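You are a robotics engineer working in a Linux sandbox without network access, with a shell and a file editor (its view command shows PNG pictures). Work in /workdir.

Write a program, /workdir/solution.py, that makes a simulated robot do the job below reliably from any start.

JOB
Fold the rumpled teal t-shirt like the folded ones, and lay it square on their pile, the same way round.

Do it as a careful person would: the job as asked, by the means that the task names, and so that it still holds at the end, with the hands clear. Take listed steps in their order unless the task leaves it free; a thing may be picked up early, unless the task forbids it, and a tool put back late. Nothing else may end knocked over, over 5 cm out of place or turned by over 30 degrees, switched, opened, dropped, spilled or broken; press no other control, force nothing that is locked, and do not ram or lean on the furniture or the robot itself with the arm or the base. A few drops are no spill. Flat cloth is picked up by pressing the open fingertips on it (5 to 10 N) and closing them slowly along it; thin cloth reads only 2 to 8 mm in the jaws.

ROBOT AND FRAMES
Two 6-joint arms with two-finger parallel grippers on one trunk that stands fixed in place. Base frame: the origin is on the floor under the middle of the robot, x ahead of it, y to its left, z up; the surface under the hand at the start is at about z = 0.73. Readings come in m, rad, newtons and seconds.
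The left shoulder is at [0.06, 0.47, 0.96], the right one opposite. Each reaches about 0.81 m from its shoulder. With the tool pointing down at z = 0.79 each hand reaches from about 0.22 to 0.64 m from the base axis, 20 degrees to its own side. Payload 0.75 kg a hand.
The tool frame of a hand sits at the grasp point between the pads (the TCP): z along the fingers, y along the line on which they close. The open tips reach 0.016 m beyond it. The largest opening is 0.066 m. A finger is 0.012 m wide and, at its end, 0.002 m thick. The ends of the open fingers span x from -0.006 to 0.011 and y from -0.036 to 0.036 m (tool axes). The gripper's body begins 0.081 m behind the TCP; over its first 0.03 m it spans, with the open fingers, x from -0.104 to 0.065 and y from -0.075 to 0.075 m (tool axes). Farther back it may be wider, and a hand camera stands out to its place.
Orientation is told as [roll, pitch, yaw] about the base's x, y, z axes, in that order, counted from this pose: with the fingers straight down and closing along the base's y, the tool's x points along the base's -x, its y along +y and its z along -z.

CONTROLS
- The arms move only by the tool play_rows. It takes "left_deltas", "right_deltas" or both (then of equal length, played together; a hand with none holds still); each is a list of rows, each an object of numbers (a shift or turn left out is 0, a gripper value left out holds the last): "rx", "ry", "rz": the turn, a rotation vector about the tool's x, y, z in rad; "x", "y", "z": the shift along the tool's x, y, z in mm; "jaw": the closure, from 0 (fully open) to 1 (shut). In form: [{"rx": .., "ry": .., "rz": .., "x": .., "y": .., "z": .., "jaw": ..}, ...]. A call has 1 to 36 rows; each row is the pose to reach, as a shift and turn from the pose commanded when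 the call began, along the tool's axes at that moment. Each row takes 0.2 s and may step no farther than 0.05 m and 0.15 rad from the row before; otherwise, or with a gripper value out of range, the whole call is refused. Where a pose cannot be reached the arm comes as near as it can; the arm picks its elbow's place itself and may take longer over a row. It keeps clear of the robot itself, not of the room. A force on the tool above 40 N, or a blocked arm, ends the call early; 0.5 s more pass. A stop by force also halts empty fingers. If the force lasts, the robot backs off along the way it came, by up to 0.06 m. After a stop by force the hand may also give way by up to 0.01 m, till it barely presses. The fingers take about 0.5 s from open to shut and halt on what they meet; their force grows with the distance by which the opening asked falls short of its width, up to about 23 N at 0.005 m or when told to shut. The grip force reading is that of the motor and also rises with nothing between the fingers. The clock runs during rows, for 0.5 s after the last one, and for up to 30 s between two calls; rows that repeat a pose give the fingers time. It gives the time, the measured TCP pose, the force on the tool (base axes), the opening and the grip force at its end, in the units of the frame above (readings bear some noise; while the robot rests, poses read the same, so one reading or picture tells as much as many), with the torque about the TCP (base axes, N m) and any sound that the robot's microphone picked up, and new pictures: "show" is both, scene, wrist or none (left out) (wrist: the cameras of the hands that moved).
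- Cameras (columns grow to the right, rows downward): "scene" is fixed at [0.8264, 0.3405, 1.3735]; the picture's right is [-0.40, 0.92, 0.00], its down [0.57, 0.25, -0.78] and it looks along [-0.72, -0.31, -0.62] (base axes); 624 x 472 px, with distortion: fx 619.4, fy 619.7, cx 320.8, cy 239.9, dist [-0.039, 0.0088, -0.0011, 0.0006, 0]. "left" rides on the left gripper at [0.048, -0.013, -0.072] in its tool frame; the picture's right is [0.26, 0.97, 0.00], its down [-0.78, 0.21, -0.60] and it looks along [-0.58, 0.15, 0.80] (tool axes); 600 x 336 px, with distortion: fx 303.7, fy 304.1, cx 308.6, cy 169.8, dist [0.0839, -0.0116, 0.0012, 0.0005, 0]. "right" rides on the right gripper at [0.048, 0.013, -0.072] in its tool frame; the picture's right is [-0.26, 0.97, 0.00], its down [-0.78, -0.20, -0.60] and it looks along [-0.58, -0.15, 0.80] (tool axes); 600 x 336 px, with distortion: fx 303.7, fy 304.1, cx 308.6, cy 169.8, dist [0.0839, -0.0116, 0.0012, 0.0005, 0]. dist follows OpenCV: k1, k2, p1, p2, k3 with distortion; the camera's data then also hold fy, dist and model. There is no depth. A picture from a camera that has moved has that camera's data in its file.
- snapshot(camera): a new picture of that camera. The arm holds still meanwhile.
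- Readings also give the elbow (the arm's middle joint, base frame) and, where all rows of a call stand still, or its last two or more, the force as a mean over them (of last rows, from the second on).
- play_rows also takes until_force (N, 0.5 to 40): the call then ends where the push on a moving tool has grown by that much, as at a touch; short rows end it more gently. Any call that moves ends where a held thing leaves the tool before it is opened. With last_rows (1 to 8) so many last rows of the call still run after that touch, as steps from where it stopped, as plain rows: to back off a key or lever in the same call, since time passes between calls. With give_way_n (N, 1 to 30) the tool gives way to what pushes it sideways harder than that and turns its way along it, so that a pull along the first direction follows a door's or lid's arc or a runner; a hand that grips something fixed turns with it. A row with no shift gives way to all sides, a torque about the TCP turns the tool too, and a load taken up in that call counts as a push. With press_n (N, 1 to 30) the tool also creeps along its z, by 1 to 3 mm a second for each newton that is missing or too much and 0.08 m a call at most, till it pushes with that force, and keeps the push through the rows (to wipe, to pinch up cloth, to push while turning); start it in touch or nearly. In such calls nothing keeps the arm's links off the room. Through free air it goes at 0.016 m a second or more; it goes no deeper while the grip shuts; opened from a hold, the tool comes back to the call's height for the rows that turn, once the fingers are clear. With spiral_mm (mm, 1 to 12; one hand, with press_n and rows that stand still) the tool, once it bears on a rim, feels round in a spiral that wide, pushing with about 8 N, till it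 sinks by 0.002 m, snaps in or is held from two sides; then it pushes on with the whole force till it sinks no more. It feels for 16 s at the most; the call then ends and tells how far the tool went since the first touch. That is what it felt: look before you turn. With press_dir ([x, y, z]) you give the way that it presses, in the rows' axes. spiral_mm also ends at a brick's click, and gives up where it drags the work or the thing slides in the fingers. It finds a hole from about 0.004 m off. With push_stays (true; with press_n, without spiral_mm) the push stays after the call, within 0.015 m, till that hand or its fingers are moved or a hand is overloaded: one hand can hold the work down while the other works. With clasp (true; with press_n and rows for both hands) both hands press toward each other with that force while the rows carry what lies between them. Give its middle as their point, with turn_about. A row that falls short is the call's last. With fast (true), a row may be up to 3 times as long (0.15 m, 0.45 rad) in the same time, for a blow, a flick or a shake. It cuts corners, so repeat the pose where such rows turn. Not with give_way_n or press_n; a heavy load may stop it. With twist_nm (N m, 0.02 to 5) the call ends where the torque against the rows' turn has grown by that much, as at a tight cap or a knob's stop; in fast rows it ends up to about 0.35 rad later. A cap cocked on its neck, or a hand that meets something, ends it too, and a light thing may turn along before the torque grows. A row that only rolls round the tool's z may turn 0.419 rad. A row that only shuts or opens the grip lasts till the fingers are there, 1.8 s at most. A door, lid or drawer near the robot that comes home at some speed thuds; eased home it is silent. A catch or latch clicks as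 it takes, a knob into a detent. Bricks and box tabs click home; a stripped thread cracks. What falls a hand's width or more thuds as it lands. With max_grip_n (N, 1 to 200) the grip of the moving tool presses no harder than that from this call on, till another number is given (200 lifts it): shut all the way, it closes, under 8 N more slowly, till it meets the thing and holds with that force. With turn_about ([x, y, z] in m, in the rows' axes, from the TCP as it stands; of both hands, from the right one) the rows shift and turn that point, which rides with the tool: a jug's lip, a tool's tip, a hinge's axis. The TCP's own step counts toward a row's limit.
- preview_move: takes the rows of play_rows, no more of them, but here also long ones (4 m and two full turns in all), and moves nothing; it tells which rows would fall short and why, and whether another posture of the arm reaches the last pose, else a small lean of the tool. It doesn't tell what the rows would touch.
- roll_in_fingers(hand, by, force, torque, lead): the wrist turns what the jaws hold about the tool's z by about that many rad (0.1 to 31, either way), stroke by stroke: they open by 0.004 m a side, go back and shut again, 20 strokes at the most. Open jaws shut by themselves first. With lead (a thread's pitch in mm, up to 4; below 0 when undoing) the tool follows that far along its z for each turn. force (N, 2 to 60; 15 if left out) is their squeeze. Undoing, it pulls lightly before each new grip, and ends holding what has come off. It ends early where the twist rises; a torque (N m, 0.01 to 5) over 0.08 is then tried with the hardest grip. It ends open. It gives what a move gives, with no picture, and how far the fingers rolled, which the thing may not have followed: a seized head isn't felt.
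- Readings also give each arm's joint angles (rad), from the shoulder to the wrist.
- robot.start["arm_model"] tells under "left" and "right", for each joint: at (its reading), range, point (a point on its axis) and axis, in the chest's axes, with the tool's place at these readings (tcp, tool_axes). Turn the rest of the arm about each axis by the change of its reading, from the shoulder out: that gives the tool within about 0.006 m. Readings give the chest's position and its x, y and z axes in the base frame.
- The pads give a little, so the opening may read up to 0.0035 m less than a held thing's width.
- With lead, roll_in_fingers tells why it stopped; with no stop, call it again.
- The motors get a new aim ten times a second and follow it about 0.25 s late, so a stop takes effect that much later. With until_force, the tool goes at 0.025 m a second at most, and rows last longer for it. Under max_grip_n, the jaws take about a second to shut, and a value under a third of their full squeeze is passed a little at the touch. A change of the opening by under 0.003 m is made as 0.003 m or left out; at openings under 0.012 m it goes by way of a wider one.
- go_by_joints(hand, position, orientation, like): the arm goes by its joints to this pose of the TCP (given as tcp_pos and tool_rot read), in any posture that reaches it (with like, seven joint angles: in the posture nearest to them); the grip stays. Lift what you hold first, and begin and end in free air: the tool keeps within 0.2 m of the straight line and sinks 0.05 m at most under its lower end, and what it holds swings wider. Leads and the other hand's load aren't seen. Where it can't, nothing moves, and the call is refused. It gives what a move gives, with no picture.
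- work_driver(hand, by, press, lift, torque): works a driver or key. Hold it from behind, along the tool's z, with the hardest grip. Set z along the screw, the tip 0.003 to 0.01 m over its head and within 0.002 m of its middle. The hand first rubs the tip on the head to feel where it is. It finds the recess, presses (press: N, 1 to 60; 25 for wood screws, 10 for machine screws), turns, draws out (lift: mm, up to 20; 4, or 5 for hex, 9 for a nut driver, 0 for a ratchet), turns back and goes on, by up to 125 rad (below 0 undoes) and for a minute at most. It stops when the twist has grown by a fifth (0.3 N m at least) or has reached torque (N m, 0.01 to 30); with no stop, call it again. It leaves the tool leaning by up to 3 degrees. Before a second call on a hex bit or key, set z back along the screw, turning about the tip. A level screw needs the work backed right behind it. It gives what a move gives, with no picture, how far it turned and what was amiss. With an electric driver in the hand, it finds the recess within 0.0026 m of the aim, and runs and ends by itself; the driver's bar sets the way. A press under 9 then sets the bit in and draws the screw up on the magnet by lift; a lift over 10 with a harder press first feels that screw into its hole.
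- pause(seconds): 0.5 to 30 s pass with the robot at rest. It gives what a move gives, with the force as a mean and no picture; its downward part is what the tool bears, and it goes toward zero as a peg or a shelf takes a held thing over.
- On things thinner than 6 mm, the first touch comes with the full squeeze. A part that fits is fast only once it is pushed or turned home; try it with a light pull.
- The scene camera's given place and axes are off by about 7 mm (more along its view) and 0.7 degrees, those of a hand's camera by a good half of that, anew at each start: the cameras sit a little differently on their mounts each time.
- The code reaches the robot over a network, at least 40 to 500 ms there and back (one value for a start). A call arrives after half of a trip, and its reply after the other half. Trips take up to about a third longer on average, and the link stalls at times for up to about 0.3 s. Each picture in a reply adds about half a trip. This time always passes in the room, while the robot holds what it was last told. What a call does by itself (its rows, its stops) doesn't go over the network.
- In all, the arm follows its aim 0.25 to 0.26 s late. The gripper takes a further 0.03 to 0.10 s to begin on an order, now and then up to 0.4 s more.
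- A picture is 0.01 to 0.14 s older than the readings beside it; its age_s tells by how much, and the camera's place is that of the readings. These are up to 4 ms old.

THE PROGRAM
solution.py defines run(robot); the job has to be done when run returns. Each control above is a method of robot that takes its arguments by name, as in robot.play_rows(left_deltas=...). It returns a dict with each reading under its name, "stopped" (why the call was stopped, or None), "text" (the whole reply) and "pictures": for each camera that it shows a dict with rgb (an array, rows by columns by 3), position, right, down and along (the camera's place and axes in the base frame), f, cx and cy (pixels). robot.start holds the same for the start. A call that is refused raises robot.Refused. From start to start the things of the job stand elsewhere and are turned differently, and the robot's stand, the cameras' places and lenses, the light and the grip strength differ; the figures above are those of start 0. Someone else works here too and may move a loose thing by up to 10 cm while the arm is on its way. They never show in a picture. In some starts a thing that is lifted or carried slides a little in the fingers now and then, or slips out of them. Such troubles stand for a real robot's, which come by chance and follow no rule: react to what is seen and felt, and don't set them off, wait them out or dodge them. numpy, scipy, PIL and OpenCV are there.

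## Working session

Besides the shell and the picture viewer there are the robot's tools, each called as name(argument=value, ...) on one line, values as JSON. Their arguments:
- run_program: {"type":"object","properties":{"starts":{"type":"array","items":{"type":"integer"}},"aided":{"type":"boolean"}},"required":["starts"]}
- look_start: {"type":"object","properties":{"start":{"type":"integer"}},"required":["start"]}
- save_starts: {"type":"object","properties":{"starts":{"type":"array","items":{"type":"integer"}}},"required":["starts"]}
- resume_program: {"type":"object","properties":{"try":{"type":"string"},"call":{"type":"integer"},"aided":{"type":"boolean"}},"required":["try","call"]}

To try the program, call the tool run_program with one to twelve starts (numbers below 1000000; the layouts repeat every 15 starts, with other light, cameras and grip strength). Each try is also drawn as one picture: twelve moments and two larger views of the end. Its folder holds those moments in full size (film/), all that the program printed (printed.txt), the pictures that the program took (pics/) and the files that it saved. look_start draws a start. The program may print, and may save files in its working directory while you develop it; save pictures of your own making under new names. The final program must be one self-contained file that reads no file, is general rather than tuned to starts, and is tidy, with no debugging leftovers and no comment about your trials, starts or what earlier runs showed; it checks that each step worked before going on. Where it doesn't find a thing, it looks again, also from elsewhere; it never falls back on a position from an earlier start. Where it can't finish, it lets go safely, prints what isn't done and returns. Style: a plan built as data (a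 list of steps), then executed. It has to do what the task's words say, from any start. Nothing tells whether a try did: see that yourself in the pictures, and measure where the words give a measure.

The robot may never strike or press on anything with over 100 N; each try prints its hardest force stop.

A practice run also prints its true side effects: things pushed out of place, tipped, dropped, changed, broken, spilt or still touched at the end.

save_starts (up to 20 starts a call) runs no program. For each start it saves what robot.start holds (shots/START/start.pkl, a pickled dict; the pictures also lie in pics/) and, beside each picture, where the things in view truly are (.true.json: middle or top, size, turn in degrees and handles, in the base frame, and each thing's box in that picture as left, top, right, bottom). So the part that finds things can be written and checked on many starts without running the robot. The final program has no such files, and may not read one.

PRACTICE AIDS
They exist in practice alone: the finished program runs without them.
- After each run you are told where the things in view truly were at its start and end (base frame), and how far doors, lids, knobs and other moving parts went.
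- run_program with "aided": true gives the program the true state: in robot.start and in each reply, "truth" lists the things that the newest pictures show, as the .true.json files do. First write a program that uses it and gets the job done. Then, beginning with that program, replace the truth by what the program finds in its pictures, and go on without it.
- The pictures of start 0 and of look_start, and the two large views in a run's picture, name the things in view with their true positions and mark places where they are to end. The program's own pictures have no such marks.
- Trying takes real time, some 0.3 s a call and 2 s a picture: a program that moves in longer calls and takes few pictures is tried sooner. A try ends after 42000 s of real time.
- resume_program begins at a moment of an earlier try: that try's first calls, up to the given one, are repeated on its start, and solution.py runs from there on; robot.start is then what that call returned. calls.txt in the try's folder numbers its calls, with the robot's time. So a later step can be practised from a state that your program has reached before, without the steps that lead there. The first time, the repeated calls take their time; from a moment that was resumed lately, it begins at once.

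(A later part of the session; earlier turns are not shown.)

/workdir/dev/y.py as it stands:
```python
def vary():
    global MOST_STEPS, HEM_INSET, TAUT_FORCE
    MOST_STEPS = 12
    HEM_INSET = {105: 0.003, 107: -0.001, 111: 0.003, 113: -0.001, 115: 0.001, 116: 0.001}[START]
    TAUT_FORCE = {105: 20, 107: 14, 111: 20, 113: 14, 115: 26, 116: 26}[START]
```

```bash
cd /workdir; cat src/p1_arm.py; cat dev/mk.sh; sh dev/mk.sh x7.py y.py; python3 -c "import ast;ast.parse(open('solution.py').read())"; ls runs | tail -5
```

```text
"""Fold the teal t-shirt like the ones on the pile and lay it square on top of them.

The arms are first calibrated against the grain of the table. The shirt is shaken out, laid flat by
its hem, folded under on both sides and halved. It takes both hands to lay it down neatly, so the
pile is drawn within their reach on its board and slid back afterwards. After every step the robot
looks at the shirt and goes on from the furthest step of PLAN whose result it sees.

Points on the table are complex numbers x + iy in the base frame; a direction is one of length 1.
"""
from collections import namedtuple
from functools import partial

import cv2
import numpy as np
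from scipy.ndimage import maximum_filter
from scipy.spatial.transform import Rotation

TABLE_Z = 0.73
UP = np.array([0.0, 0.0, 1.0])


class Setback(Exception):
    """A step did not work out."""


# ---------------------------------------------------------------- geometry

def at(point, z):
    point = np.asarray(point)
    return np.stack(np.broadcast_arrays(point.real, point.imag, z), -1).astype(float)


def flat(position):
    return position[..., 0] + 1j * position[..., 1]


def unit(vector):
    return vector / np.abs(vector)


def turn(vector):
    return Rotation.from_rotvec(vector).as_matrix()


def turn_between(first, second):
    """The rotation vector, in the axes of `first`, that leads to `second`."""
    return Rotation.from_matrix(first.T @ second).as_rotvec()


def excess(value):
    return np.maximum(value, 0.0) ** 2


FINGERS_DOWN = np.diag([-1.0, 1.0, -1.0])


def tool_axes(yaw, pitch=0.0, roll=0.0):
    """The hand's camera faces `yaw`; the fingers lean ahead by `pitch` and to the left by `roll`."""
    angles = np.stack(np.broadcast_arrays(yaw, -np.asarray(pitch), roll), -1)
    matrices = Rotation.from_euler("ZYX", angles.reshape(-1, 3)).as_matrix()
    return matrices.reshape(angles.shape[:-1] + (3, 3)) @ FINGERS_DOWN


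# ---------------------------------------------------------------- arms

ELBOW = np.array([0.0596, 0.0, 0.3])
UPPER_ARM, ELBOW_OFFSET = np.linalg.norm(ELBOW), np.arctan2(ELBOW[0], ELBOW[2])
FOREARM, HAND, FINGERTIP, JAW_SPAN = 0.3, 0.2, 0.016, 0.066
WRIST_REACH, FULL_STRETCH = 0.58, 0.598
STAND_FRONT, STAND_TOP = 0.175, 0.85
GRIPPER_BODY = np.array([(x, side * y, z) for side in (1, -1) for x, y, z in (
    (0.068, 0.03, -0.081), (0.03, 0.075, -0.081), (-0.03, 0.075, -0.081), (-0.104, 0.03, -0.081),
    (-0.118, 0.02, -0.12), (0.07, 0.02, -0.12), (0.0, 0.055, -0.04), (0.0, 0.04, -HAND))])
# Expected size of an arm's errors: joint offsets, shift and tilt of its base, shift and turn of its camera.
ERROR_SIZES = np.array([0.01, 0.01, 0.012, 0.04, 0.04, 0.07] + [0.004, 0.004, 0.012, 0.004, 0.004]
                       + [0.004] * 3 + [0.007] * 3)
ARM_ERRORS = 11

Pose = namedtuple("Pose", "position axes")


def gripper_body(position, axes):
    return position[..., None, :] + GRIPPER_BODY @ np.swapaxes(axes, -1, -2)


class Arm:
    """Kinematics of one arm, and the difference between where it reads and where it truly is."""

    def __init__(self, name, side):
        self.name, self.side = name, side
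        self.shoulder = np.array([0.06, 0.47 * side, 0.96])
        self.errors = np.zeros(len(ERROR_SIZES))
        self.opening = JAW_SPAN
        self.read = self.angles = self.width = self.command = self.goal = self.trim = self.fingers = None

    def take_reading(self, reply):
        axes = Rotation.from_euler("xyz", reply[f"{self.name}_tool_rot"]).as_matrix() @ FINGERS_DOWN
        self.read = Pose(np.array(reply[f"{self.name}_tcp_pos"]), axes)
        self.angles = np.delete(reply[f"{self.name}_joint angles"], 2)
        self.angles[[0, 3, 5]] *= -self.side
        self.width = reply[f"{self.name}_gripper_width"]

    def stay(self):
        """Take the place where the hand has come to rest as the one commanded."""
        self.command, self.goal, self.trim = self.read, self.pose(), np.zeros(3)

    def settle(self):
        """From now on make up for how far the hand rests from its goal; False if that is too far."""
        miss = self.goal.position - self.pose().position
        close = np.linalg.norm(miss) < 0.035
        self.trim = self.trim + close * miss
        return close

    def links(self, angles):
        """A point on each joint's axis, that axis, and the pose of the tool."""
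        position, axes, points, hinges = self.shoulder, np.eye(3), [], []
        for angle, hinge, link in zip(angles, np.eye(3)[[2, 1, 1, 2, 1, 2]],
                                      (0 * UP, ELBOW, FOREARM * UP, 0 * UP, 0 * UP, HAND * UP)):
            points.append(position)
            hinges.append(axes @ hinge)
            axes = axes @ turn(angle * hinge)
            position = position + axes @ link
        return np.array(points), np.array(hinges), Pose(position, axes)

    def solve(self, position, axes):
        """Joint angles for any number of poses, and the distance of the wrist from the shoulder."""
        wrist = position - HAND * axes[..., 2] - self.shoulder
        distance = np.linalg.norm(wrist, axis=-1)
        swing = np.angle(flat(wrist))
        bend = np.arccos(np.clip((distance ** 2 - UPPER_ARM ** 2 - FOREARM ** 2) / (2 * UPPER_ARM * FOREARM), -1, 1))
        lean = np.arctan2(np.abs(flat(wrist)), wrist[..., 2]) - np.angle(UPPER_ARM + FOREARM * np.exp(1j * bend))
        out = np.exp(1j * swing)
        forearm = np.stack([at(out * np.cos(lean + bend), -np.sin(lean + bend)), at(1j * out, 0.0),
                            at(out * np.sin(lean + bend), np.cos(lean + bend))], -2)
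        hand = forearm @ axes
        return np.stack([swing, lean - ELBOW_OFFSET, bend + ELBOW_OFFSET,
                         np.arctan2(hand[..., 1, 2], hand[..., 0, 2]), np.arccos(np.clip(hand[..., 2, 2], -1, 1)),
                         np.arctan2(hand[..., 2, 1], -hand[..., 2, 0])], -1), distance

    def strain(self, position, axes, floor=TABLE_Z):
        """Grows from 0 as a pose nears the arm's limits or the gripper nears the floor or the stand."""
        angles, distance = self.solve(position, axes)
        body = gripper_body(position, axes)
        off_stand = np.maximum(body[..., 0] - STAND_FRONT, body[..., 2] - STAND_TOP).min(-1)
        return (excess((distance - WRIST_REACH) / 0.015) + excess((np.abs(angles[..., 0]) - 1.6) / 0.2)
                + excess((angles[..., 1] - 1.12) / 0.07)
                + excess((angles[..., 2] - 2.9) / 0.12) + excess((np.abs(angles[..., 3]) - 2.0) / 0.4)
                + excess((angles[..., 4] - 2.0) / 0.12) + excess((0.45 - angles[..., 4]) / 0.2)
                + excess((np.abs(angles[..., 5]) - 2.8) / 0.15)
                + excess((floor + 0.03 - body[..., 2].min(-1)) / 0.012) + excess((0.025 - off_stand) / 0.01))

    def error_slope(self, angles, point):
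        """How each of the errors shifts and turns something that rides on the hand at this point."""
        points, hinges, tool = self.links(angles)
        eye, zero = np.eye(3), np.zeros((3, 3))
        tilt = np.cross(eye[:2], point - at(0.4, TABLE_Z)).T
        return np.block([[np.cross(hinges, point - points).T, eye, tilt, tool.axes, zero],
                         [hinges.T, zero, eye[:, :2], zero, tool.axes]])

    def corrected(self, pose, angles, sign):
        twist = sign * self.error_slope(angles, pose.position)[:, :ARM_ERRORS] @ self.errors[:ARM_ERRORS]
        return Pose(pose.position + twist[:3], turn(twist[3:]) @ pose.axes)

    def pose(self):
        """Where the tool truly is."""
        return self.corrected(self.read, self.angles, 1)

    def aim(self, pose):
        """The pose to command so that the tool truly comes to this one, as far as the arm is long enough."""
        position, axes = self.corrected(pose, self.solve(*pose)[0], -1)
        wrist = position + self.trim - HAND * axes[:, 2] - self.shoulder
        return Pose(position + self.trim - wrist * max(1 - FULL_STRETCH / np.linalg.norm(wrist), 0.0), axes)


# ---------------------------------------------------------------- motion

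ROW_SHIFT, ROW_TURN, ROWS_PER_CALL = 0.045, 0.135, 36
CLEAR_HEIGHT = 0.88

# Where the hands go next ({arm: Pose}), how wide they open on the way, and in how many rows at least.
Way = namedtuple("Way", "poses opening rows", defaults=(None, 1))


def rows_needed(first, second):
    return max(np.linalg.norm(second.position - first.position) / ROW_SHIFT,
               np.linalg.norm(turn_between(first.axes, second.axes)) / ROW_TURN)


def straight(arm, start, end, share):
    return Pose(start.position + share * (end.position - start.position),
                start.axes @ turn(share * turn_between(start.axes, end.axes)))


def by_joints(arm, start, end, share):
    """Between two poses in free air; the hand does not dip on the way."""
    first, last = arm.solve(*start)[0], arm.solve(*end)[0]
    position, axes = arm.links(first + share * (last - first))[2]
    lowest = min(start.position[2] + share * (end.position[2] - start.position[2]), 1.0)
    return Pose(position + max(lowest - position[2], 0.0) * UP, axes)


class Body:
    """Moves both arms through true poses and keeps their readings."""

    def __init__(self, robot):
        self.robot = robot
        self.arms = self.left, self.right = Arm("left", 1), Arm("right", -1)
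        self.reply = robot.start
        for arm in self.arms:
            arm.take_reading(robot.start)
            arm.stay()

    def move(self, *ways, between=straight, show=None, **options):
        """Go through the ways; returns why the robot stopped early, or None."""
        arms = [arm for arm in self.arms if any(arm in way.poses for way in ways)]
        paths = {arm: [(arm.goal, arm.opening)] for arm in arms}
        for way in ways:
            ends = {arm: (paths[arm][-1][0], way.poses.get(arm) or paths[arm][-1][0]) for arm in arms}
            samples = [[between(arm, *ends[arm], k / 8) for k in range(9)] for arm in arms]
            count = max(way.rows, int(np.ceil(8 * max(rows_needed(*pair) for poses in samples
                                                      for pair in zip(poses, poses[1:])))))
            for arm in arms:
                before = paths[arm][-1][1]
                after = way.opening if way.opening is not None and arm in way.poses else before
                paths[arm] += [(between(arm, *ends[arm], k / count), before + (after - before) * k / count)
                               for k in range(1, count + 1)]
        return self.play({arm: path[1:] for arm, path in paths.items()}, show, **options)

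    def play(self, paths, show=None, **options):
        length = len(next(iter(paths.values())))
        for first in range(0, length, ROWS_PER_CALL):
            call = dict(options)
            if show and first + ROWS_PER_CALL >= length:
                call["show"] = show
            for arm, path in paths.items():
                call[f"{arm.name}_deltas"] = self.rows(arm, path[first:first + ROWS_PER_CALL])
            self.reply = self.robot.play_rows(**call)
            for arm in self.arms:
                arm.take_reading(self.reply)
            short = [arm for arm in paths if any(key.startswith(f"{arm.name} hand out") for key in self.reply)]
            behind = max(np.linalg.norm(arm.read.position - arm.command.position) for arm in paths) > 0.04
            stopped = self.reply["stopped"] or ("a hand fell short" if short and behind else None)
            for arm in paths if stopped else short:
                arm.stay()
            if stopped:
                return stopped
        return None

    @staticmethod
    def rows(arm, path):
        origin, rows = arm.command, []
        for arm.goal, arm.opening in path:
            aim = arm.aim(arm.goal)
            arm.command = straight(arm, arm.command, aim, 1 / max(rows_needed(arm.command, aim) / 1.08, 1))
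            numbers = [*1000 * origin.axes.T @ (arm.command.position - origin.position),
                       *turn_between(origin.axes, arm.command.axes), np.clip(1 - arm.opening / JAW_SPAN, 0, 1)]
            rows.append(dict(zip(("x", "y", "z", "rx", "ry", "rz", "jaw"), map(float, numbers))))
        return rows

    def views(self):
        """The hand cameras' pictures of the last reply."""
        pictures = self.reply.get("pictures") or {}
        return [View(arm, pictures[arm.name]) for arm in self.arms if arm.name in pictures]
#!/bin/bash
cd /workdir; cat src/p*.py dev/wrap.py "${@/#/dev/}" > solution.py
016_start108
016_start109
016_start112
016_start115
017_start113
```

run_program(starts=[105,107,111,113,115,116], aided=true)

```text
start 105: the program ran to its end; ended at 639 s after 192 calls; force stops 0; side effects: none; picture: runs/018_start105/film.png
truly, at the start (base frame, m): small teal t-shirt middle [0.417, 0.136, 0.762], its own corners (two of the hem, then the upper outer ends) [[0.346, 0.1, 0.731], [0.409, 0.137, 0.731], [0.502, 0.066, 0.731], [0.335, 0.184, 0.731]], the middle of its top edge [0.503, 0.15, 0.735], 20% lying open
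truly, at the end (base frame, m): small teal t-shirt middle [0.403, 0.086, 0.735], its own corners (two of the hem, then the upper outer ends) [[0.411, 0.345, 0.759], [0.18, 0.124, 0.746], [0.338, -0.097, 0.703], [0.615, 0.137, 0.739]], the middle of its top edge [0.492, -0.058, 0.731], 84% lying open
truly, parts that move: coffee mill drawer slides from 0 (shut) to 70 (open) mm: -0 at the start, -0 to -0 on the way, -0 at the end
shake_out lay_flat lay_flat setback: the lay_flat setback: the shake_out setback: the lay_flat setback: the lay_flat setback: the lay_flat setback: the shake_out setback: the lay_flat setback: the lay_flat setback: the lay_flat setback: the Not done: la

start 107: the program ran to its end; ended at 468 s after 125 calls; force stops 0; side effects: none; picture: runs/018_start107/film.png
truly, at the start (base frame, m): small teal t-shirt middle [0.329, -0.015, 0.762], its own corners (two of the hem, then the upper outer ends) [[0.251, -0.007, 0.731], [0.323, -0.011, 0.731], [0.362, -0.121, 0.731], [0.288, 0.07, 0.731]], the middle of its top edge [0.408, -0.051, 0.735], 21% lying open; folded orange t-shirt middle [0.37, -0.51, 0.769], turned -89.0 degrees; folded yellow t-shirt middle [0.38, -0.505, 0.748], turned -91.0 degrees; linen board middle [0.375, -0.505, 0.734], turned -90.0 degrees
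truly, at the end (base frame, m): small teal t-shirt middle [0.376, -0.076, 0.741], its own corners (two of the hem, then the upper outer ends) [[0.271, 0.2, 0.743], [0.504, 0.014, 0.736], [0.333, -0.309, 0.74], [0.453, -0.103, 0.753]], the middle of its top edge [0.448, -0.218, 0.732], 41% lying open
truly, parts that move: coffee mill drawer slides from 0 (shut) to 70 (open) mm: -0 at the start, -0 to -0 on the way, -0 at the end
shake_out lay_flat fold_side tuck_side fold_side fold_side fold_side shake_out lay_flat setback: a p lay_flat setback: the lay_flat setback: the shake_out Not done: la

start 111: the program ran to its end; ended at 341 s after 103 calls; force stops 0; side effects: none; picture: runs/018_start111/film.png
truly, at the start (base frame, m): small teal t-shirt middle [0.402, 0.015, 0.762], its own corners (two of the hem, then the upper outer ends) [[0.325, 0.035, 0.731], [0.396, 0.02, 0.731], [0.419, -0.094, 0.731], [0.373, 0.105, 0.731]], the middle of its top edge [0.475, -0.032, 0.735], 21% lying open; folded orange t-shirt middle [0.381, -0.511, 0.769], turned -91.0 degrees; folded yellow t-shirt middle [0.391, -0.509, 0.748], turned -94.0 degrees; linen board middle [0.386, -0.507, 0.734], turned -92.0 degrees
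truly, at the end (base frame, m): small teal t-shirt middle [0.462, -0.04, 0.74], its own corners (two of the hem, then the upper outer ends) [[0.414, -0.261, 0.732], [0.51, -0.258, 0.735], [0.611, 0.033, 0.744], [0.455, 0.045, 0.735]], the middle of its top edge [0.452, 0.133, 0.738], 71% lying open
truly, parts that move: coffee mill drawer slides from 0 (shut) to 70 (open) mm: -0 at the start, -0 to -0 on the way, -0 at the end
shake_out lay_flat fold_side tuck_side fold_side tuck_side fold_side tuck_side fold_side lay_flat setback: the lay_flat setback: the lay_flat setback: the Not done: la

start 113: the program ran to its end; ended at 474 s after 129 calls; force stops 0; side effects: none; picture: runs/018_start113/film.png
truly, at the start (base frame, m): small teal t-shirt middle [0.351, 0.192, 0.762], its own corners (two of the hem, then the upper outer ends) [[0.275, 0.168, 0.731], [0.343, 0.194, 0.731], [0.422, 0.108, 0.731], [0.279, 0.253, 0.731]], the middle of its top edge [0.437, 0.19, 0.735], 21% lying open; folded orange t-shirt middle [0.37, -0.31, 0.769], turned -89.0 degrees; folded yellow t-shirt middle [0.38, -0.305, 0.748], turned -91.0 degrees; linen board middle [0.375, -0.305, 0.734], turned -90.0 degrees
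truly, at the end (base frame, m): small teal t-shirt middle [0.319, 0.062, 0.746], its own corners (two of the hem, then the upper outer ends) [[0.383, 0.031, 0.732], [0.309, -0.078, 0.731], [0.291, -0.073, 0.735], [0.302, 0.314, 0.739]], the middle of its top edge [0.392, 0.081, 0.736], 30% lying open; folded orange t-shirt middle [0.37, -0.31, 0.769], turned -89.0 degrees
truly, parts that move: coffee mill drawer slides from 0 (shut) to 70 (open) mm: -0 at the start, -0 to -0 on the way, -0 at the end
shake_out lay_flat fold_side setback: a p fold_side tuck_side halve shake_out shake_out shake_out fetch shake_out shake_out Not done: sh

start 115: the program ran to its end; ended at 367 s after 103 calls; force stops 0; side effects: none; picture: runs/018_start115/film.png
truly, at the start (base frame, m): small teal t-shirt middle [0.431, 0.09, 0.762], its own corners (two of the hem, then the upper outer ends) [[0.356, 0.118, 0.731], [0.426, 0.096, 0.731], [0.436, -0.02, 0.731], [0.412, 0.183, 0.731]], the middle of its top edge [0.498, 0.036, 0.735], 21% lying open; folded orange t-shirt middle [0.479, -0.411, 0.769], turned -93.0 degrees; folded yellow t-shirt middle [0.489, -0.411, 0.748], turned -95.0 degrees; linen board middle [0.484, -0.407, 0.734], turned -94.0 degrees
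truly, at the end (base frame, m): small teal t-shirt middle [0.461, -0.04, 0.735], its own corners (two of the hem, then the upper outer ends) [[0.257, 0.132, 0.744], [0.256, -0.17, 0.692], [0.522, -0.223, 0.757], [0.559, 0.144, 0.741]], the middle of its top edge [0.656, -0.063, 0.732], 79% lying open
shake_out lay_flat lay_flat setback: a p lay_flat setback: a p shake_out shake_out lay_flat lay_flat setback: a p lay_flat setback: a p shake_out shake_out lay_flat Not done: la

start 116: the program ran to its end; ended at 395 s after 111 calls; force stops 0; side effects: none; picture: runs/018_start116/film.png
truly, at the start (base frame, m): small teal t-shirt middle [0.495, 0.141, 0.762], its own corners (two of the hem, then the upper outer ends) [[0.424, 0.105, 0.731], [0.488, 0.141, 0.731], [0.58, 0.07, 0.731], [0.414, 0.19, 0.731]], the middle of its top edge [0.581, 0.153, 0.735], 21% lying open; folded orange t-shirt middle [0.442, -0.314, 0.769], turned -91.0 degrees; folded yellow t-shirt middle [0.452, -0.313, 0.748], turned -94.0 degrees; linen board middle [0.448, -0.31, 0.734], turned -93.0 degrees
truly, at the end (base frame, m): small teal t-shirt middle [0.418, 0.066, 0.741], its own corners (two of the hem, then the upper outer ends) [[0.333, -0.147, 0.732], [0.395, -0.135, 0.736], [0.539, 0.153, 0.738], [0.461, 0.148, 0.731]], the middle of its top edge [0.46, 0.26, 0.732], 49% lying open
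truly, parts that move: coffee mill drawer slides from 0 (shut) to 70 (open) mm: -0 at the start, -0 to -0 on the way, -0 at the end
fetch shake_out lay_flat lay_flat setback: a p lay_flat shake_out lay_flat lay_flat fold_side tuck_side fold_side tuck_side Not done: tu
```

```bash
cd /workdir; for s in 105 107 111 113 115 116; do echo "=== $s"; cut -c1-170 runs/018_start$s/notes.txt; done
```

```text
=== 105
  [3] 0min A 0.028
shake_out
    cost 3.5 [0.41+0.13j 0.32+0.2j ] [146.  72.]
    grip [0.0061, 0.0038]
    span 0.44
    held [0.0036, 0.004]
  [24] 16min A 0.086 hem
lay_flat
    cost 14.9 [0.52+0.16j 0.29+0.24j] [63. 42.]
    grip [0.0022, 0.0023]
    held [0.0022, 0.0022]
  [44] 23min A 0.125 hem
lay_flat
    cost 82.6 [0.28+0.24j 0.27+0.22j] [40. 48.]
    grip [0.0346, 0.0356]
  setback: the hands cannot get at the shirt
    held [0.0346, 0.0356]
  [60] 25min A 0.125 hem
lay_flat
    cost 82.2 [0.28+0.23j 0.27+0.22j] [40. 48.]
    grip [0.0346, 0.0367]
  setback: the hands cannot get at the shirt
    held [0.0346, 0.0367]
  [76] 28min A 0.125 hem
shake_out
    cost 45.5 [0.39+0.13j 0.32+0.2j ] [-4. 72.]
    grip [0.0394, 0.0391]
  setback: the hands cannot get at the shirt
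    held [0.0394, 0.0391]
  [92] 31min A 0.125 hem
lay_flat
    cost 110.8 [0.28+0.25j 0.27+0.22j] [37. 48.]
    grip [0.0346, 0.0362]
  setback: the hands cannot get at the shirt
    held [0.0346, 0.0362]
  [108] 34min A 0.125 hem
lay_flat
    cost 82.2 [0.28+0.23j 0.27+0.22j] [40. 48.]
    grip [0.0365, 0.0362]
  setback: the hands cannot get at the shirt
    held [0.0365, 0.0362]
  [124] 37min A 0.125 hem
lay_flat
    cost 82.3 [0.28+0.23j 0.27+0.22j] [40. 48.]
    grip [0.0365, 0.0364]
  setback: the hands cannot get at the shirt
    held [0.0365, 0.0364]
  [140] 40min A 0.125 hem
shake_out
    cost 44.5 [0.39+0.13j 0.32+0.2j ] [-4. 72.]
    grip [0.0394, 0.0403]
  setback: the hands cannot get at the shirt
    held [0.0394, 0.0403]
  [156] 42min A 0.125 hem
lay_flat
    cost 82.4 [0.28+0.24j 0.27+0.22j] [40. 48.]
    grip [0.0365, 0.0362]
  setback: the hands cannot get at the shirt
    held [0.0365, 0.0362]
  [172] 45min A 0.125 hem
lay_flat
    cost 82.0 [0.28+0.23j 0.27+0.22j] [41. 48.]
    grip [0.0346, 0.0351]
  setback: the hands cannot get at the shirt
    held [0.0346, 0.0351]
  [188] 48min A 0.125 hem
lay_flat
    cost 82.1 [0.28+0.23j 0.27+0.22j] [40. 48.]
    grip [0.0355, 0.0344]
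  setback: the hands cannot get at the shirt
    held [0.0355, 0.0344]
Not done: lay_flat; fold_side; tuck_side; halve; draw_pile; stack; return_pile
{'centre': [0.403, 0.086, 0.735], 'corners': [[0.323, -0.108, 0.695], [0.633, 0.129, 0.744], [0.411, 0.347, 0.749], [0.165, 0.142, 0.744]], 'top_z': 0.763, 'neck': [0.492
=== 107
  [3] 0min A 0.028
shake_out
    cost 0.4 [0.32-0.02j 0.31-0.05j] [114.  96.]
    grip [0.0046, 0.0042]
    span 0.44
    held [0.004, 0.004]
  [14] 12min A 0.084 hem
lay_flat
    cost 5.1 [0.52-0.02j 0.23+0.04j] [118.  78.]
    grip [0.0018, 0.002]
    held [0.0018, 0.002]
  [34] 19min A 0.136 L 0.432 half 0.153 0.165 unev 0.070 0.041 skew -0.06
fold_side
    cost 7.9 [0.38-0.07j 0.32-0.1j ] [164. 126.]
    grip [0.0018, 0.0038]
    held [0.0018, 0.0036]
  [43] 26min A 0.102 L 0.434 half 0.150 0.076 unev 0.087 0.003 skew -0.03
tuck_side
    cost 0.4 [0.44+0.j   0.45+0.01j] [126. 126.]
    grip [0.0032, 0.0032]
    held [0.0032, 0.0032]
  [52] 30min A 0.072 L 0.434 half 0.076 0.092 unev 0.015 0.005 skew -0.07
fold_side
    cost 7.8 [0.35-0.08j 0.32-0.13j] [126. 132.]
    grip [0.0028, 0.0062]
    held [0.0026, 0.0036]
  [72] 45min A 0.102 L 0.439 half 0.135 0.091 unev 0.091 0.021 skew -0.11
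fold_side
    cost 2.4 [0.42-0.03j 0.48+0.01j] [131. 150.]
    grip [0.0036, 0.0036]
    held [0.0032, 0.0032]
  [81] 50min A 0.115 L 0.439 half 0.070 0.193 unev 0.007 0.066 skew -0.14
fold_side
    cost 7.5 [0.43-0.11j 0.31-0.08j] [150. 120.]
    grip [0.0062, 0.006]
    held [0.0028, 0.0028]
  [90] 57min A 0.094 L 0.434 half 0.175 0.036 unev 0.066 0.029 skew 0.04
shake_out
    cost 0.2 [0.37-0.04j 0.31-0.05j] [102.  96.]
    grip [0.0034, 0.0044]
    held [0.0032, 0.0042]
  [99] 62min A 0.087 hem
lay_flat
    cost 97.3 [0.41+0.13j 0.63-0.04j] [-25.  78.]
    grip [0.0018, 0.0]
  setback: a pinch came up empty
    held [0.0018, 0.0]
  [106] 64min A 0.087 hem
lay_flat
    cost 105.7 [0.41+0.14j 0.63-0.04j] [-25.  78.]
    grip [0.0342, 0.0364]
  setback: the hands cannot get at the shirt
    held [0.0342, 0.0364]
  [112] 65min A 0.087 hem
lay_flat
    cost 103.8 [0.41+0.14j 0.63-0.04j] [-24.  78.]
    grip [0.035, 0.0348]
  setback: the hands cannot get at the shirt
    held [0.035, 0.0348]
  [118] 66min A 0.087 hem
shake_out
    cost 0.3 [0.39-0.04j 0.31-0.05j] [114.  96.]
    grip [0.0042, 0.0032]
    held [0.0036, 0.0032]
Not done: lay_flat; fold_side; tuck_side; halve; draw_pile; stack; return_pile
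{'centre': [0.376, -0.076, 0.741], 'corners': [[0.271, 0.2, 0.743], [0.333, -0.309, 0.74], [0.503, -0.23, 0.732], [0.282, 0.202, 0.739]], 'top_z': 0.765, 'neck': [0.448, 
=== 111
  [3] 0min A 0.027
shake_out
    cost 0.3 [0.4 +0.01j 0.27-0.05j] [105.  90.]
    grip [0.0048, 0.0043]
    span 0.44
    held [0.0041, 0.0043]
  [14] 12min A 0.090 hem
lay_flat
    cost 2.3 [0.5 -0.04j 0.24+0.03j] [92. 78.]
    grip [0.0031, 0.002]
    held [0.0027, 0.002]
  [23] 17min A 0.141 hem L 0.420 half 0.178 0.142 unev 0.063 0.079 skew 0.12
fold_side
    cost 9.8 [0.41+0.04j 0.32+0.01j] [-8. 66.]
    grip [0.0022, 0.002]
    held [0.0015, 0.0019]
  [32] 22min A 0.102 hem L 0.415 half 0.083 0.185 unev 0.004 0.034 skew 0.17
tuck_side
    cost 0.5 [0.46-0.05j 0.47-0.05j] [65. 65.]
    grip [0.0053, 0.0066]
    held [0.0029, 0.0032]
  [41] 28min A 0.069 L 0.423 half 0.078 0.087 unev 0.008 0.012 skew 0.15
fold_side
    cost 1.7 [0.34-0.01j 0.34-0.08j] [66. 84.]
    grip [0.0031, 0.0024]
    held [0.0026, 0.0022]
  [50] 32min A 0.105 hem L 0.413 half 0.086 0.194 unev 0.003 0.037 skew 0.23
tuck_side
    cost 0.2 [0.49-0.09j 0.5 -0.09j] [85. 85.]
    grip [0.0036, 0.0036]
    held [0.0032, 0.0034]
  [59] 43min A 0.066 L 0.419 half 0.083 0.082 unev 0.001 0.009 skew 0.22
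fold_side
    cost 1.6 [0.35-0.09j 0.34-0.08j] [86. 84.]
    grip [0.0027, 0.0022]
    held [0.0027, 0.0022]
  [68] 48min A 0.106 hem L 0.415 half 0.086 0.196 unev 0.002 0.034 skew 0.23
tuck_side
    cost 0.2 [0.49-0.09j 0.5 -0.09j] [85. 85.]
    grip [0.0024, 0.0048]
    held [0.002, 0.0044]
  [77] 53min A 0.066 L 0.423 half 0.079 0.085 unev 0.003 0.008 skew 0.21
fold_side
    cost 1.4 [0.36-0.09j 0.34-0.07j] [86. 84.]
    grip [0.0034, 0.0024]
    held [0.0032, 0.0024]
  [87] 59min A 0.105 hem
lay_flat
    cost 211.0 [0.46-0.24j 0.24+0.03j] [-176.   78.]
    grip [0.034, 0.035]
  setback: the hands cannot get at the shirt
    held [0.034, 0.035]
  [93] 60min A 0.105 hem
lay_flat
    cost 215.7 [0.46-0.24j 0.24+0.03j] [-176.   78.]
    grip [0.0367, 0.0343]
  setback: the hands cannot get at the shirt
    held [0.0367, 0.0343]
  [99] 60min A 0.105 hem
lay_flat
    cost 211.4 [0.46-0.24j 0.23-0.05j] [-177.  102.]
    grip [0.0347, 0.0343]
  setback: the hands cannot get at the shirt
    held [0.0347, 0.0343]
Not done: lay_flat; fold_side; tuck_side; halve; draw_pile; stack; return_pile
{'centre': [0.462, -0.04, 0.74], 'corners': [[0.303, -0.253, 0.742], [0.624, -0.23, 0.732], [0.611, 0.033, 0.735], [0.363, 0.143, 0.739]], 'top_z': 0.771, 'neck': [0.452,
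=== 113
  [3] 0min A 0.027
shake_out
    cost 2.3 [0.35+0.19j 0.29+0.08j] [137.  84.]
    grip [0.0047, 0.0032]
    span 0.44
    held [0.004, 0.0032]
  [14] 13min A 0.086 hem
lay_flat
    cost 2.7 [0.5 +0.07j 0.24+0.03j] [97. 78.]
    grip [0.0022, 0.0025]
    held [0.0022, 0.0022]
  [23] 18min A 0.132 hem L 0.422 half 0.171 0.145 unev 0.028 0.039 skew 0.06
fold_side
    cost 9.7 [0.38-0.1j  0.32+0.06j] [167. 102.]
    grip [0.0, 0.0022]
  setback: a pinch came up empty
    held [0.0, 0.0022]
  [40] 22min A 0.132 hem L 0.426 half 0.160 0.155 unev 0.027 0.038 skew -0.01
fold_side
    cost 6.8 [0.39-0.09j 0.34+0.06j] [167. 102.]
    grip [0.0018, 0.0029]
    held [0.0018, 0.0029]
  [49] 29min A 0.106 L 0.429 half 0.193 0.079 unev 0.036 0.001 skew -0.06
tuck_side
    cost 0.3 [0.49+0.08j 0.5 +0.08j] [101. 101.]
    grip [0.0029, 0.0036]
    held [0.0025, 0.0036]
  [58] 38min A 0.073 L 0.432 half 0.086 0.087 unev 0.012 0.004 skew -0.06
halve
    cost 3.3 [0.43+0.06j 0.37+0.19j] [11. 54.]
    grip [0.0014, 0.0032]
    held [0.0014, 0.0029]
  [67] 44min A 0.052 pkg 0.253x0.254 out 0.006
shake_out
    cost 1.0 [0.46+0.15j 0.29+0.08j] [16. 84.]
    grip [0.0047, 0.005]
    span 0.332
    held [0.0043, 0.0043]
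  [78] 53min A 0.053
shake_out
    cost 0.4 [0.37+0.1j  0.31+0.06j] [104.  84.]
    grip [0.0047, 0.0065]
    span 0.354
    held [0.0043, 0.005]
  [89] 63min A 0.037
shake_out
    cost 0.3 [0.31+0.07j 0.31+0.06j] [85. 84.]
    grip [0.0029, 0.0072]
    span 0.44
    held [0.0025, 0.0047]
  [100] 73min A 0.045
fetch
    cost 0.3 [0.3 +0.j   0.29-0.06j] [-100. -100.]
    grip [0.0043]
    held [0.0043]
  [109] 78min A 0.055
shake_out
    cost 0.3 [0.32+0.12j 0.31+0.09j] [81. 84.]
    grip [0.0032, 0.0086]
    span 0.44
    held [0.0032, 0.0076]
  [120] 88min A 0.044
shake_out
    cost 0.4 [0.3 +0.13j 0.31+0.09j] [80. 84.]
    grip [0.0036, 0.005]
    span 0.44
    held [0.0036, 0.0047]
Not done: shake_out; lay_flat; fold_side; tuck_side; halve; draw_pile; stack; return_pile
{'centre': [0.319, 0.062, 0.746], 'corners': [[0.294, 0.318, 0.742], [0.273, -0.13, 0.756], [0.345, -0.092, 0.733], [0.318, 0.298, 0.732]], 'top_z': 0.775, 'neck': [0.392
=== 115
  [3] 0min A 0.028
shake_out
    cost 0.3 [0.42+0.09j 0.31-0.j  ] [100.  90.]
    grip [0.0034, 0.0046]
    span 0.44
    held [0.003, 0.0042]
  [14] 12min A 0.092 hem
lay_flat
    cost 25.7 [0.53+0.01j 0.27+0.01j] [80. 96.]
    grip [0.003, 0.0025]
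    held [0.0028, 0.0023]
  [23] 18min A 0.134 hem
lay_flat
    cost 26.7 [0.27+0.01j 0.27-0.02j] [88. 84.]
    grip [0.0, 0.0]
  setback: a pinch came up empty
    held [0.0, 0.0]
  [30] 19min A 0.130 hem
lay_flat
    cost 30.0 [0.27+0.02j 0.67+0.04j] [90. 96.]
    grip [0.0, 0.0018]
  setback: a pinch came up empty
    held [0.0, 0.0018]
  [37] 21min A 0.125 hem
shake_out
    cost 0.3 [0.4 +0.05j 0.31-0.j  ] [59. 90.]
    grip [0.0043, 0.0022]
    held [0.0042, 0.002]
  [46] 26min A 0.089
shake_out
    cost 0.4 [0.43+0.04j 0.31-0.j  ] [125.  90.]
    grip [0.0046, 0.0032]
    held [0.0043, 0.0031]
  [55] 31min A 0.104 hem
lay_flat
    cost 26.3 [0.6 -0.j   0.27-0.02j] [92. 84.]
    grip [0.0035, 0.0025]
    held [0.0032, 0.0024]
  [64] 42min A 0.128 hem
lay_flat
    cost 28.3 [0.26-0.02j 0.27-0.02j] [93. 84.]
    grip [0.0, 0.0028]
  setback: a pinch came up empty
    held [0.0, 0.0028]
  [71] 44min A 0.127 hem
lay_flat
    cost 37.2 [0.27-0.02j 0.67+0.06j] [93. 96.]
    grip [0.0, 0.0016]
  setback: a pinch came up empty
    held [0.0, 0.0016]
  [78] 46min A 0.126 hem
shake_out
    cost 0.3 [0.39-0.07j 0.31-0.j  ] [119.  90.]
    grip [0.0028, 0.0037]
    held [0.0026, 0.0035]
  [87] 52min A 0.096
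shake_out
    cost 0.8 [0.44-0.06j 0.31-0.j  ] [52. 90.]
    grip [0.0038, 0.0042]
    held [0.0035, 0.0037]
  [96] 58min A 0.105 hem
lay_flat
    cost 26.6 [0.59+0.01j 0.27-0.02j] [93. 84.]
    grip [0.0031, 0.0028]
    held [0.0028, 0.0023]
Not done: lay_flat; fold_side; tuck_side; halve; draw_pile; stack; return_pile
{'centre': [0.461, -0.04, 0.735], 'corners': [[0.257, 0.132, 0.744], [0.262, -0.177, 0.698], [0.629, -0.154, 0.744], [0.559, 0.144, 0.741]], 'top_z': 0.762, 'neck': [0.65
=== 116
  [3] 0min A 0.028
fetch
    cost 4.3 [0.57+0.08j 0.31-0.13j] [-141. -141.]
    grip [0.0034]
    held [0.0031]
  [12] 8min A 0.048
shake_out
    cost 0.4 [0.37+0.02j 0.31+0.06j] [68. 84.]
    grip [0.0043, 0.0041]
    span 0.44
    held [0.0038, 0.0038]
  [23] 17min A 0.099 hem
lay_flat
    cost 28.4 [0.56+0.01j 0.27-0.j  ] [ 79. 102.]
    grip [0.0029, 0.0022]
    held [0.0026, 0.0022]
  [32] 21min A 0.134 hem
lay_flat
    cost 28.1 [0.27+0.j   0.27-0.02j] [95. 84.]
    grip [0.0, 0.0024]
  setback: a pinch came up empty
    held [0.0, 0.0024]
  [39] 23min A 0.132 hem
lay_flat
    cost 27.6 [0.27+0.j   0.67+0.04j] [91. 96.]
    grip [0.0019, 0.0026]
    held [0.0017, 0.0024]
  [48] 28min A 0.112 hem
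shake_out
    cost 7.6 [0.55+0.05j 0.31+0.06j] [129.  90.]
    grip [0.0038, 0.0031]
    span 0.44
    held [0.0036, 0.0031]
  [59] 33min A 0.077 hem
lay_flat
    cost 46.5 [0.43-0.09j 0.27-0.j  ] [ 38. 102.]
    grip [0.0012, 0.0024]
    held [0.001, 0.0022]
  [68] 43min A 0.124 hem
lay_flat
    cost 28.8 [0.28-0.02j 0.27+0.01j] [102.  96.]
    grip [0.0014, 0.0024]
    held [0.001, 0.0022]
  [77] 48min A 0.134 hem L 0.410 half 0.158 0.162 unev 0.048 0.032 skew -0.01
fold_side
    cost 18.6 [0.46+0.09j 0.31+0.04j] [ 5. 84.]
    grip [0.0029, 0.0024]
    held [0.0024, 0.0024]
  [86] 54min A 0.108 hem L 0.426 half 0.082 0.205 unev 0.002 0.071 skew -0.02
tuck_side
    cost 0.0 [0.45+0.03j 0.46+0.03j] [84. 84.]
    grip [0.0067, 0.006]
    held [0.0034, 0.0031]
  [95] 60min A 0.067 L 0.431 half 0.091 0.061 unev 0.007 0.057 skew 0.02
fold_side
    cost 18.6 [0.32+0.04j 0.32+0.06j] [86. 78.]
    grip [0.007, 0.0031]
    held [0.0036, 0.0029]
  [104] 66min A 0.108 hem L 0.429 half 0.088 0.189 unev 0.003 0.067 skew 0.01
tuck_side
    cost 0.1 [0.46+0.04j 0.48+0.03j] [78. 78.]
    grip [0.006, 0.0026]
    held [0.0024, 0.0026]
Not done: tuck_side; halve; draw_pile; stack; return_pile
{'centre': [0.418, 0.066, 0.741], 'corners': [[0.293, -0.136, 0.739], [0.44, -0.166, 0.737], [0.525, 0.234, 0.753], [0.363, 0.254, 0.74]], 'top_z': 0.772, 'neck': [0.46, 
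```

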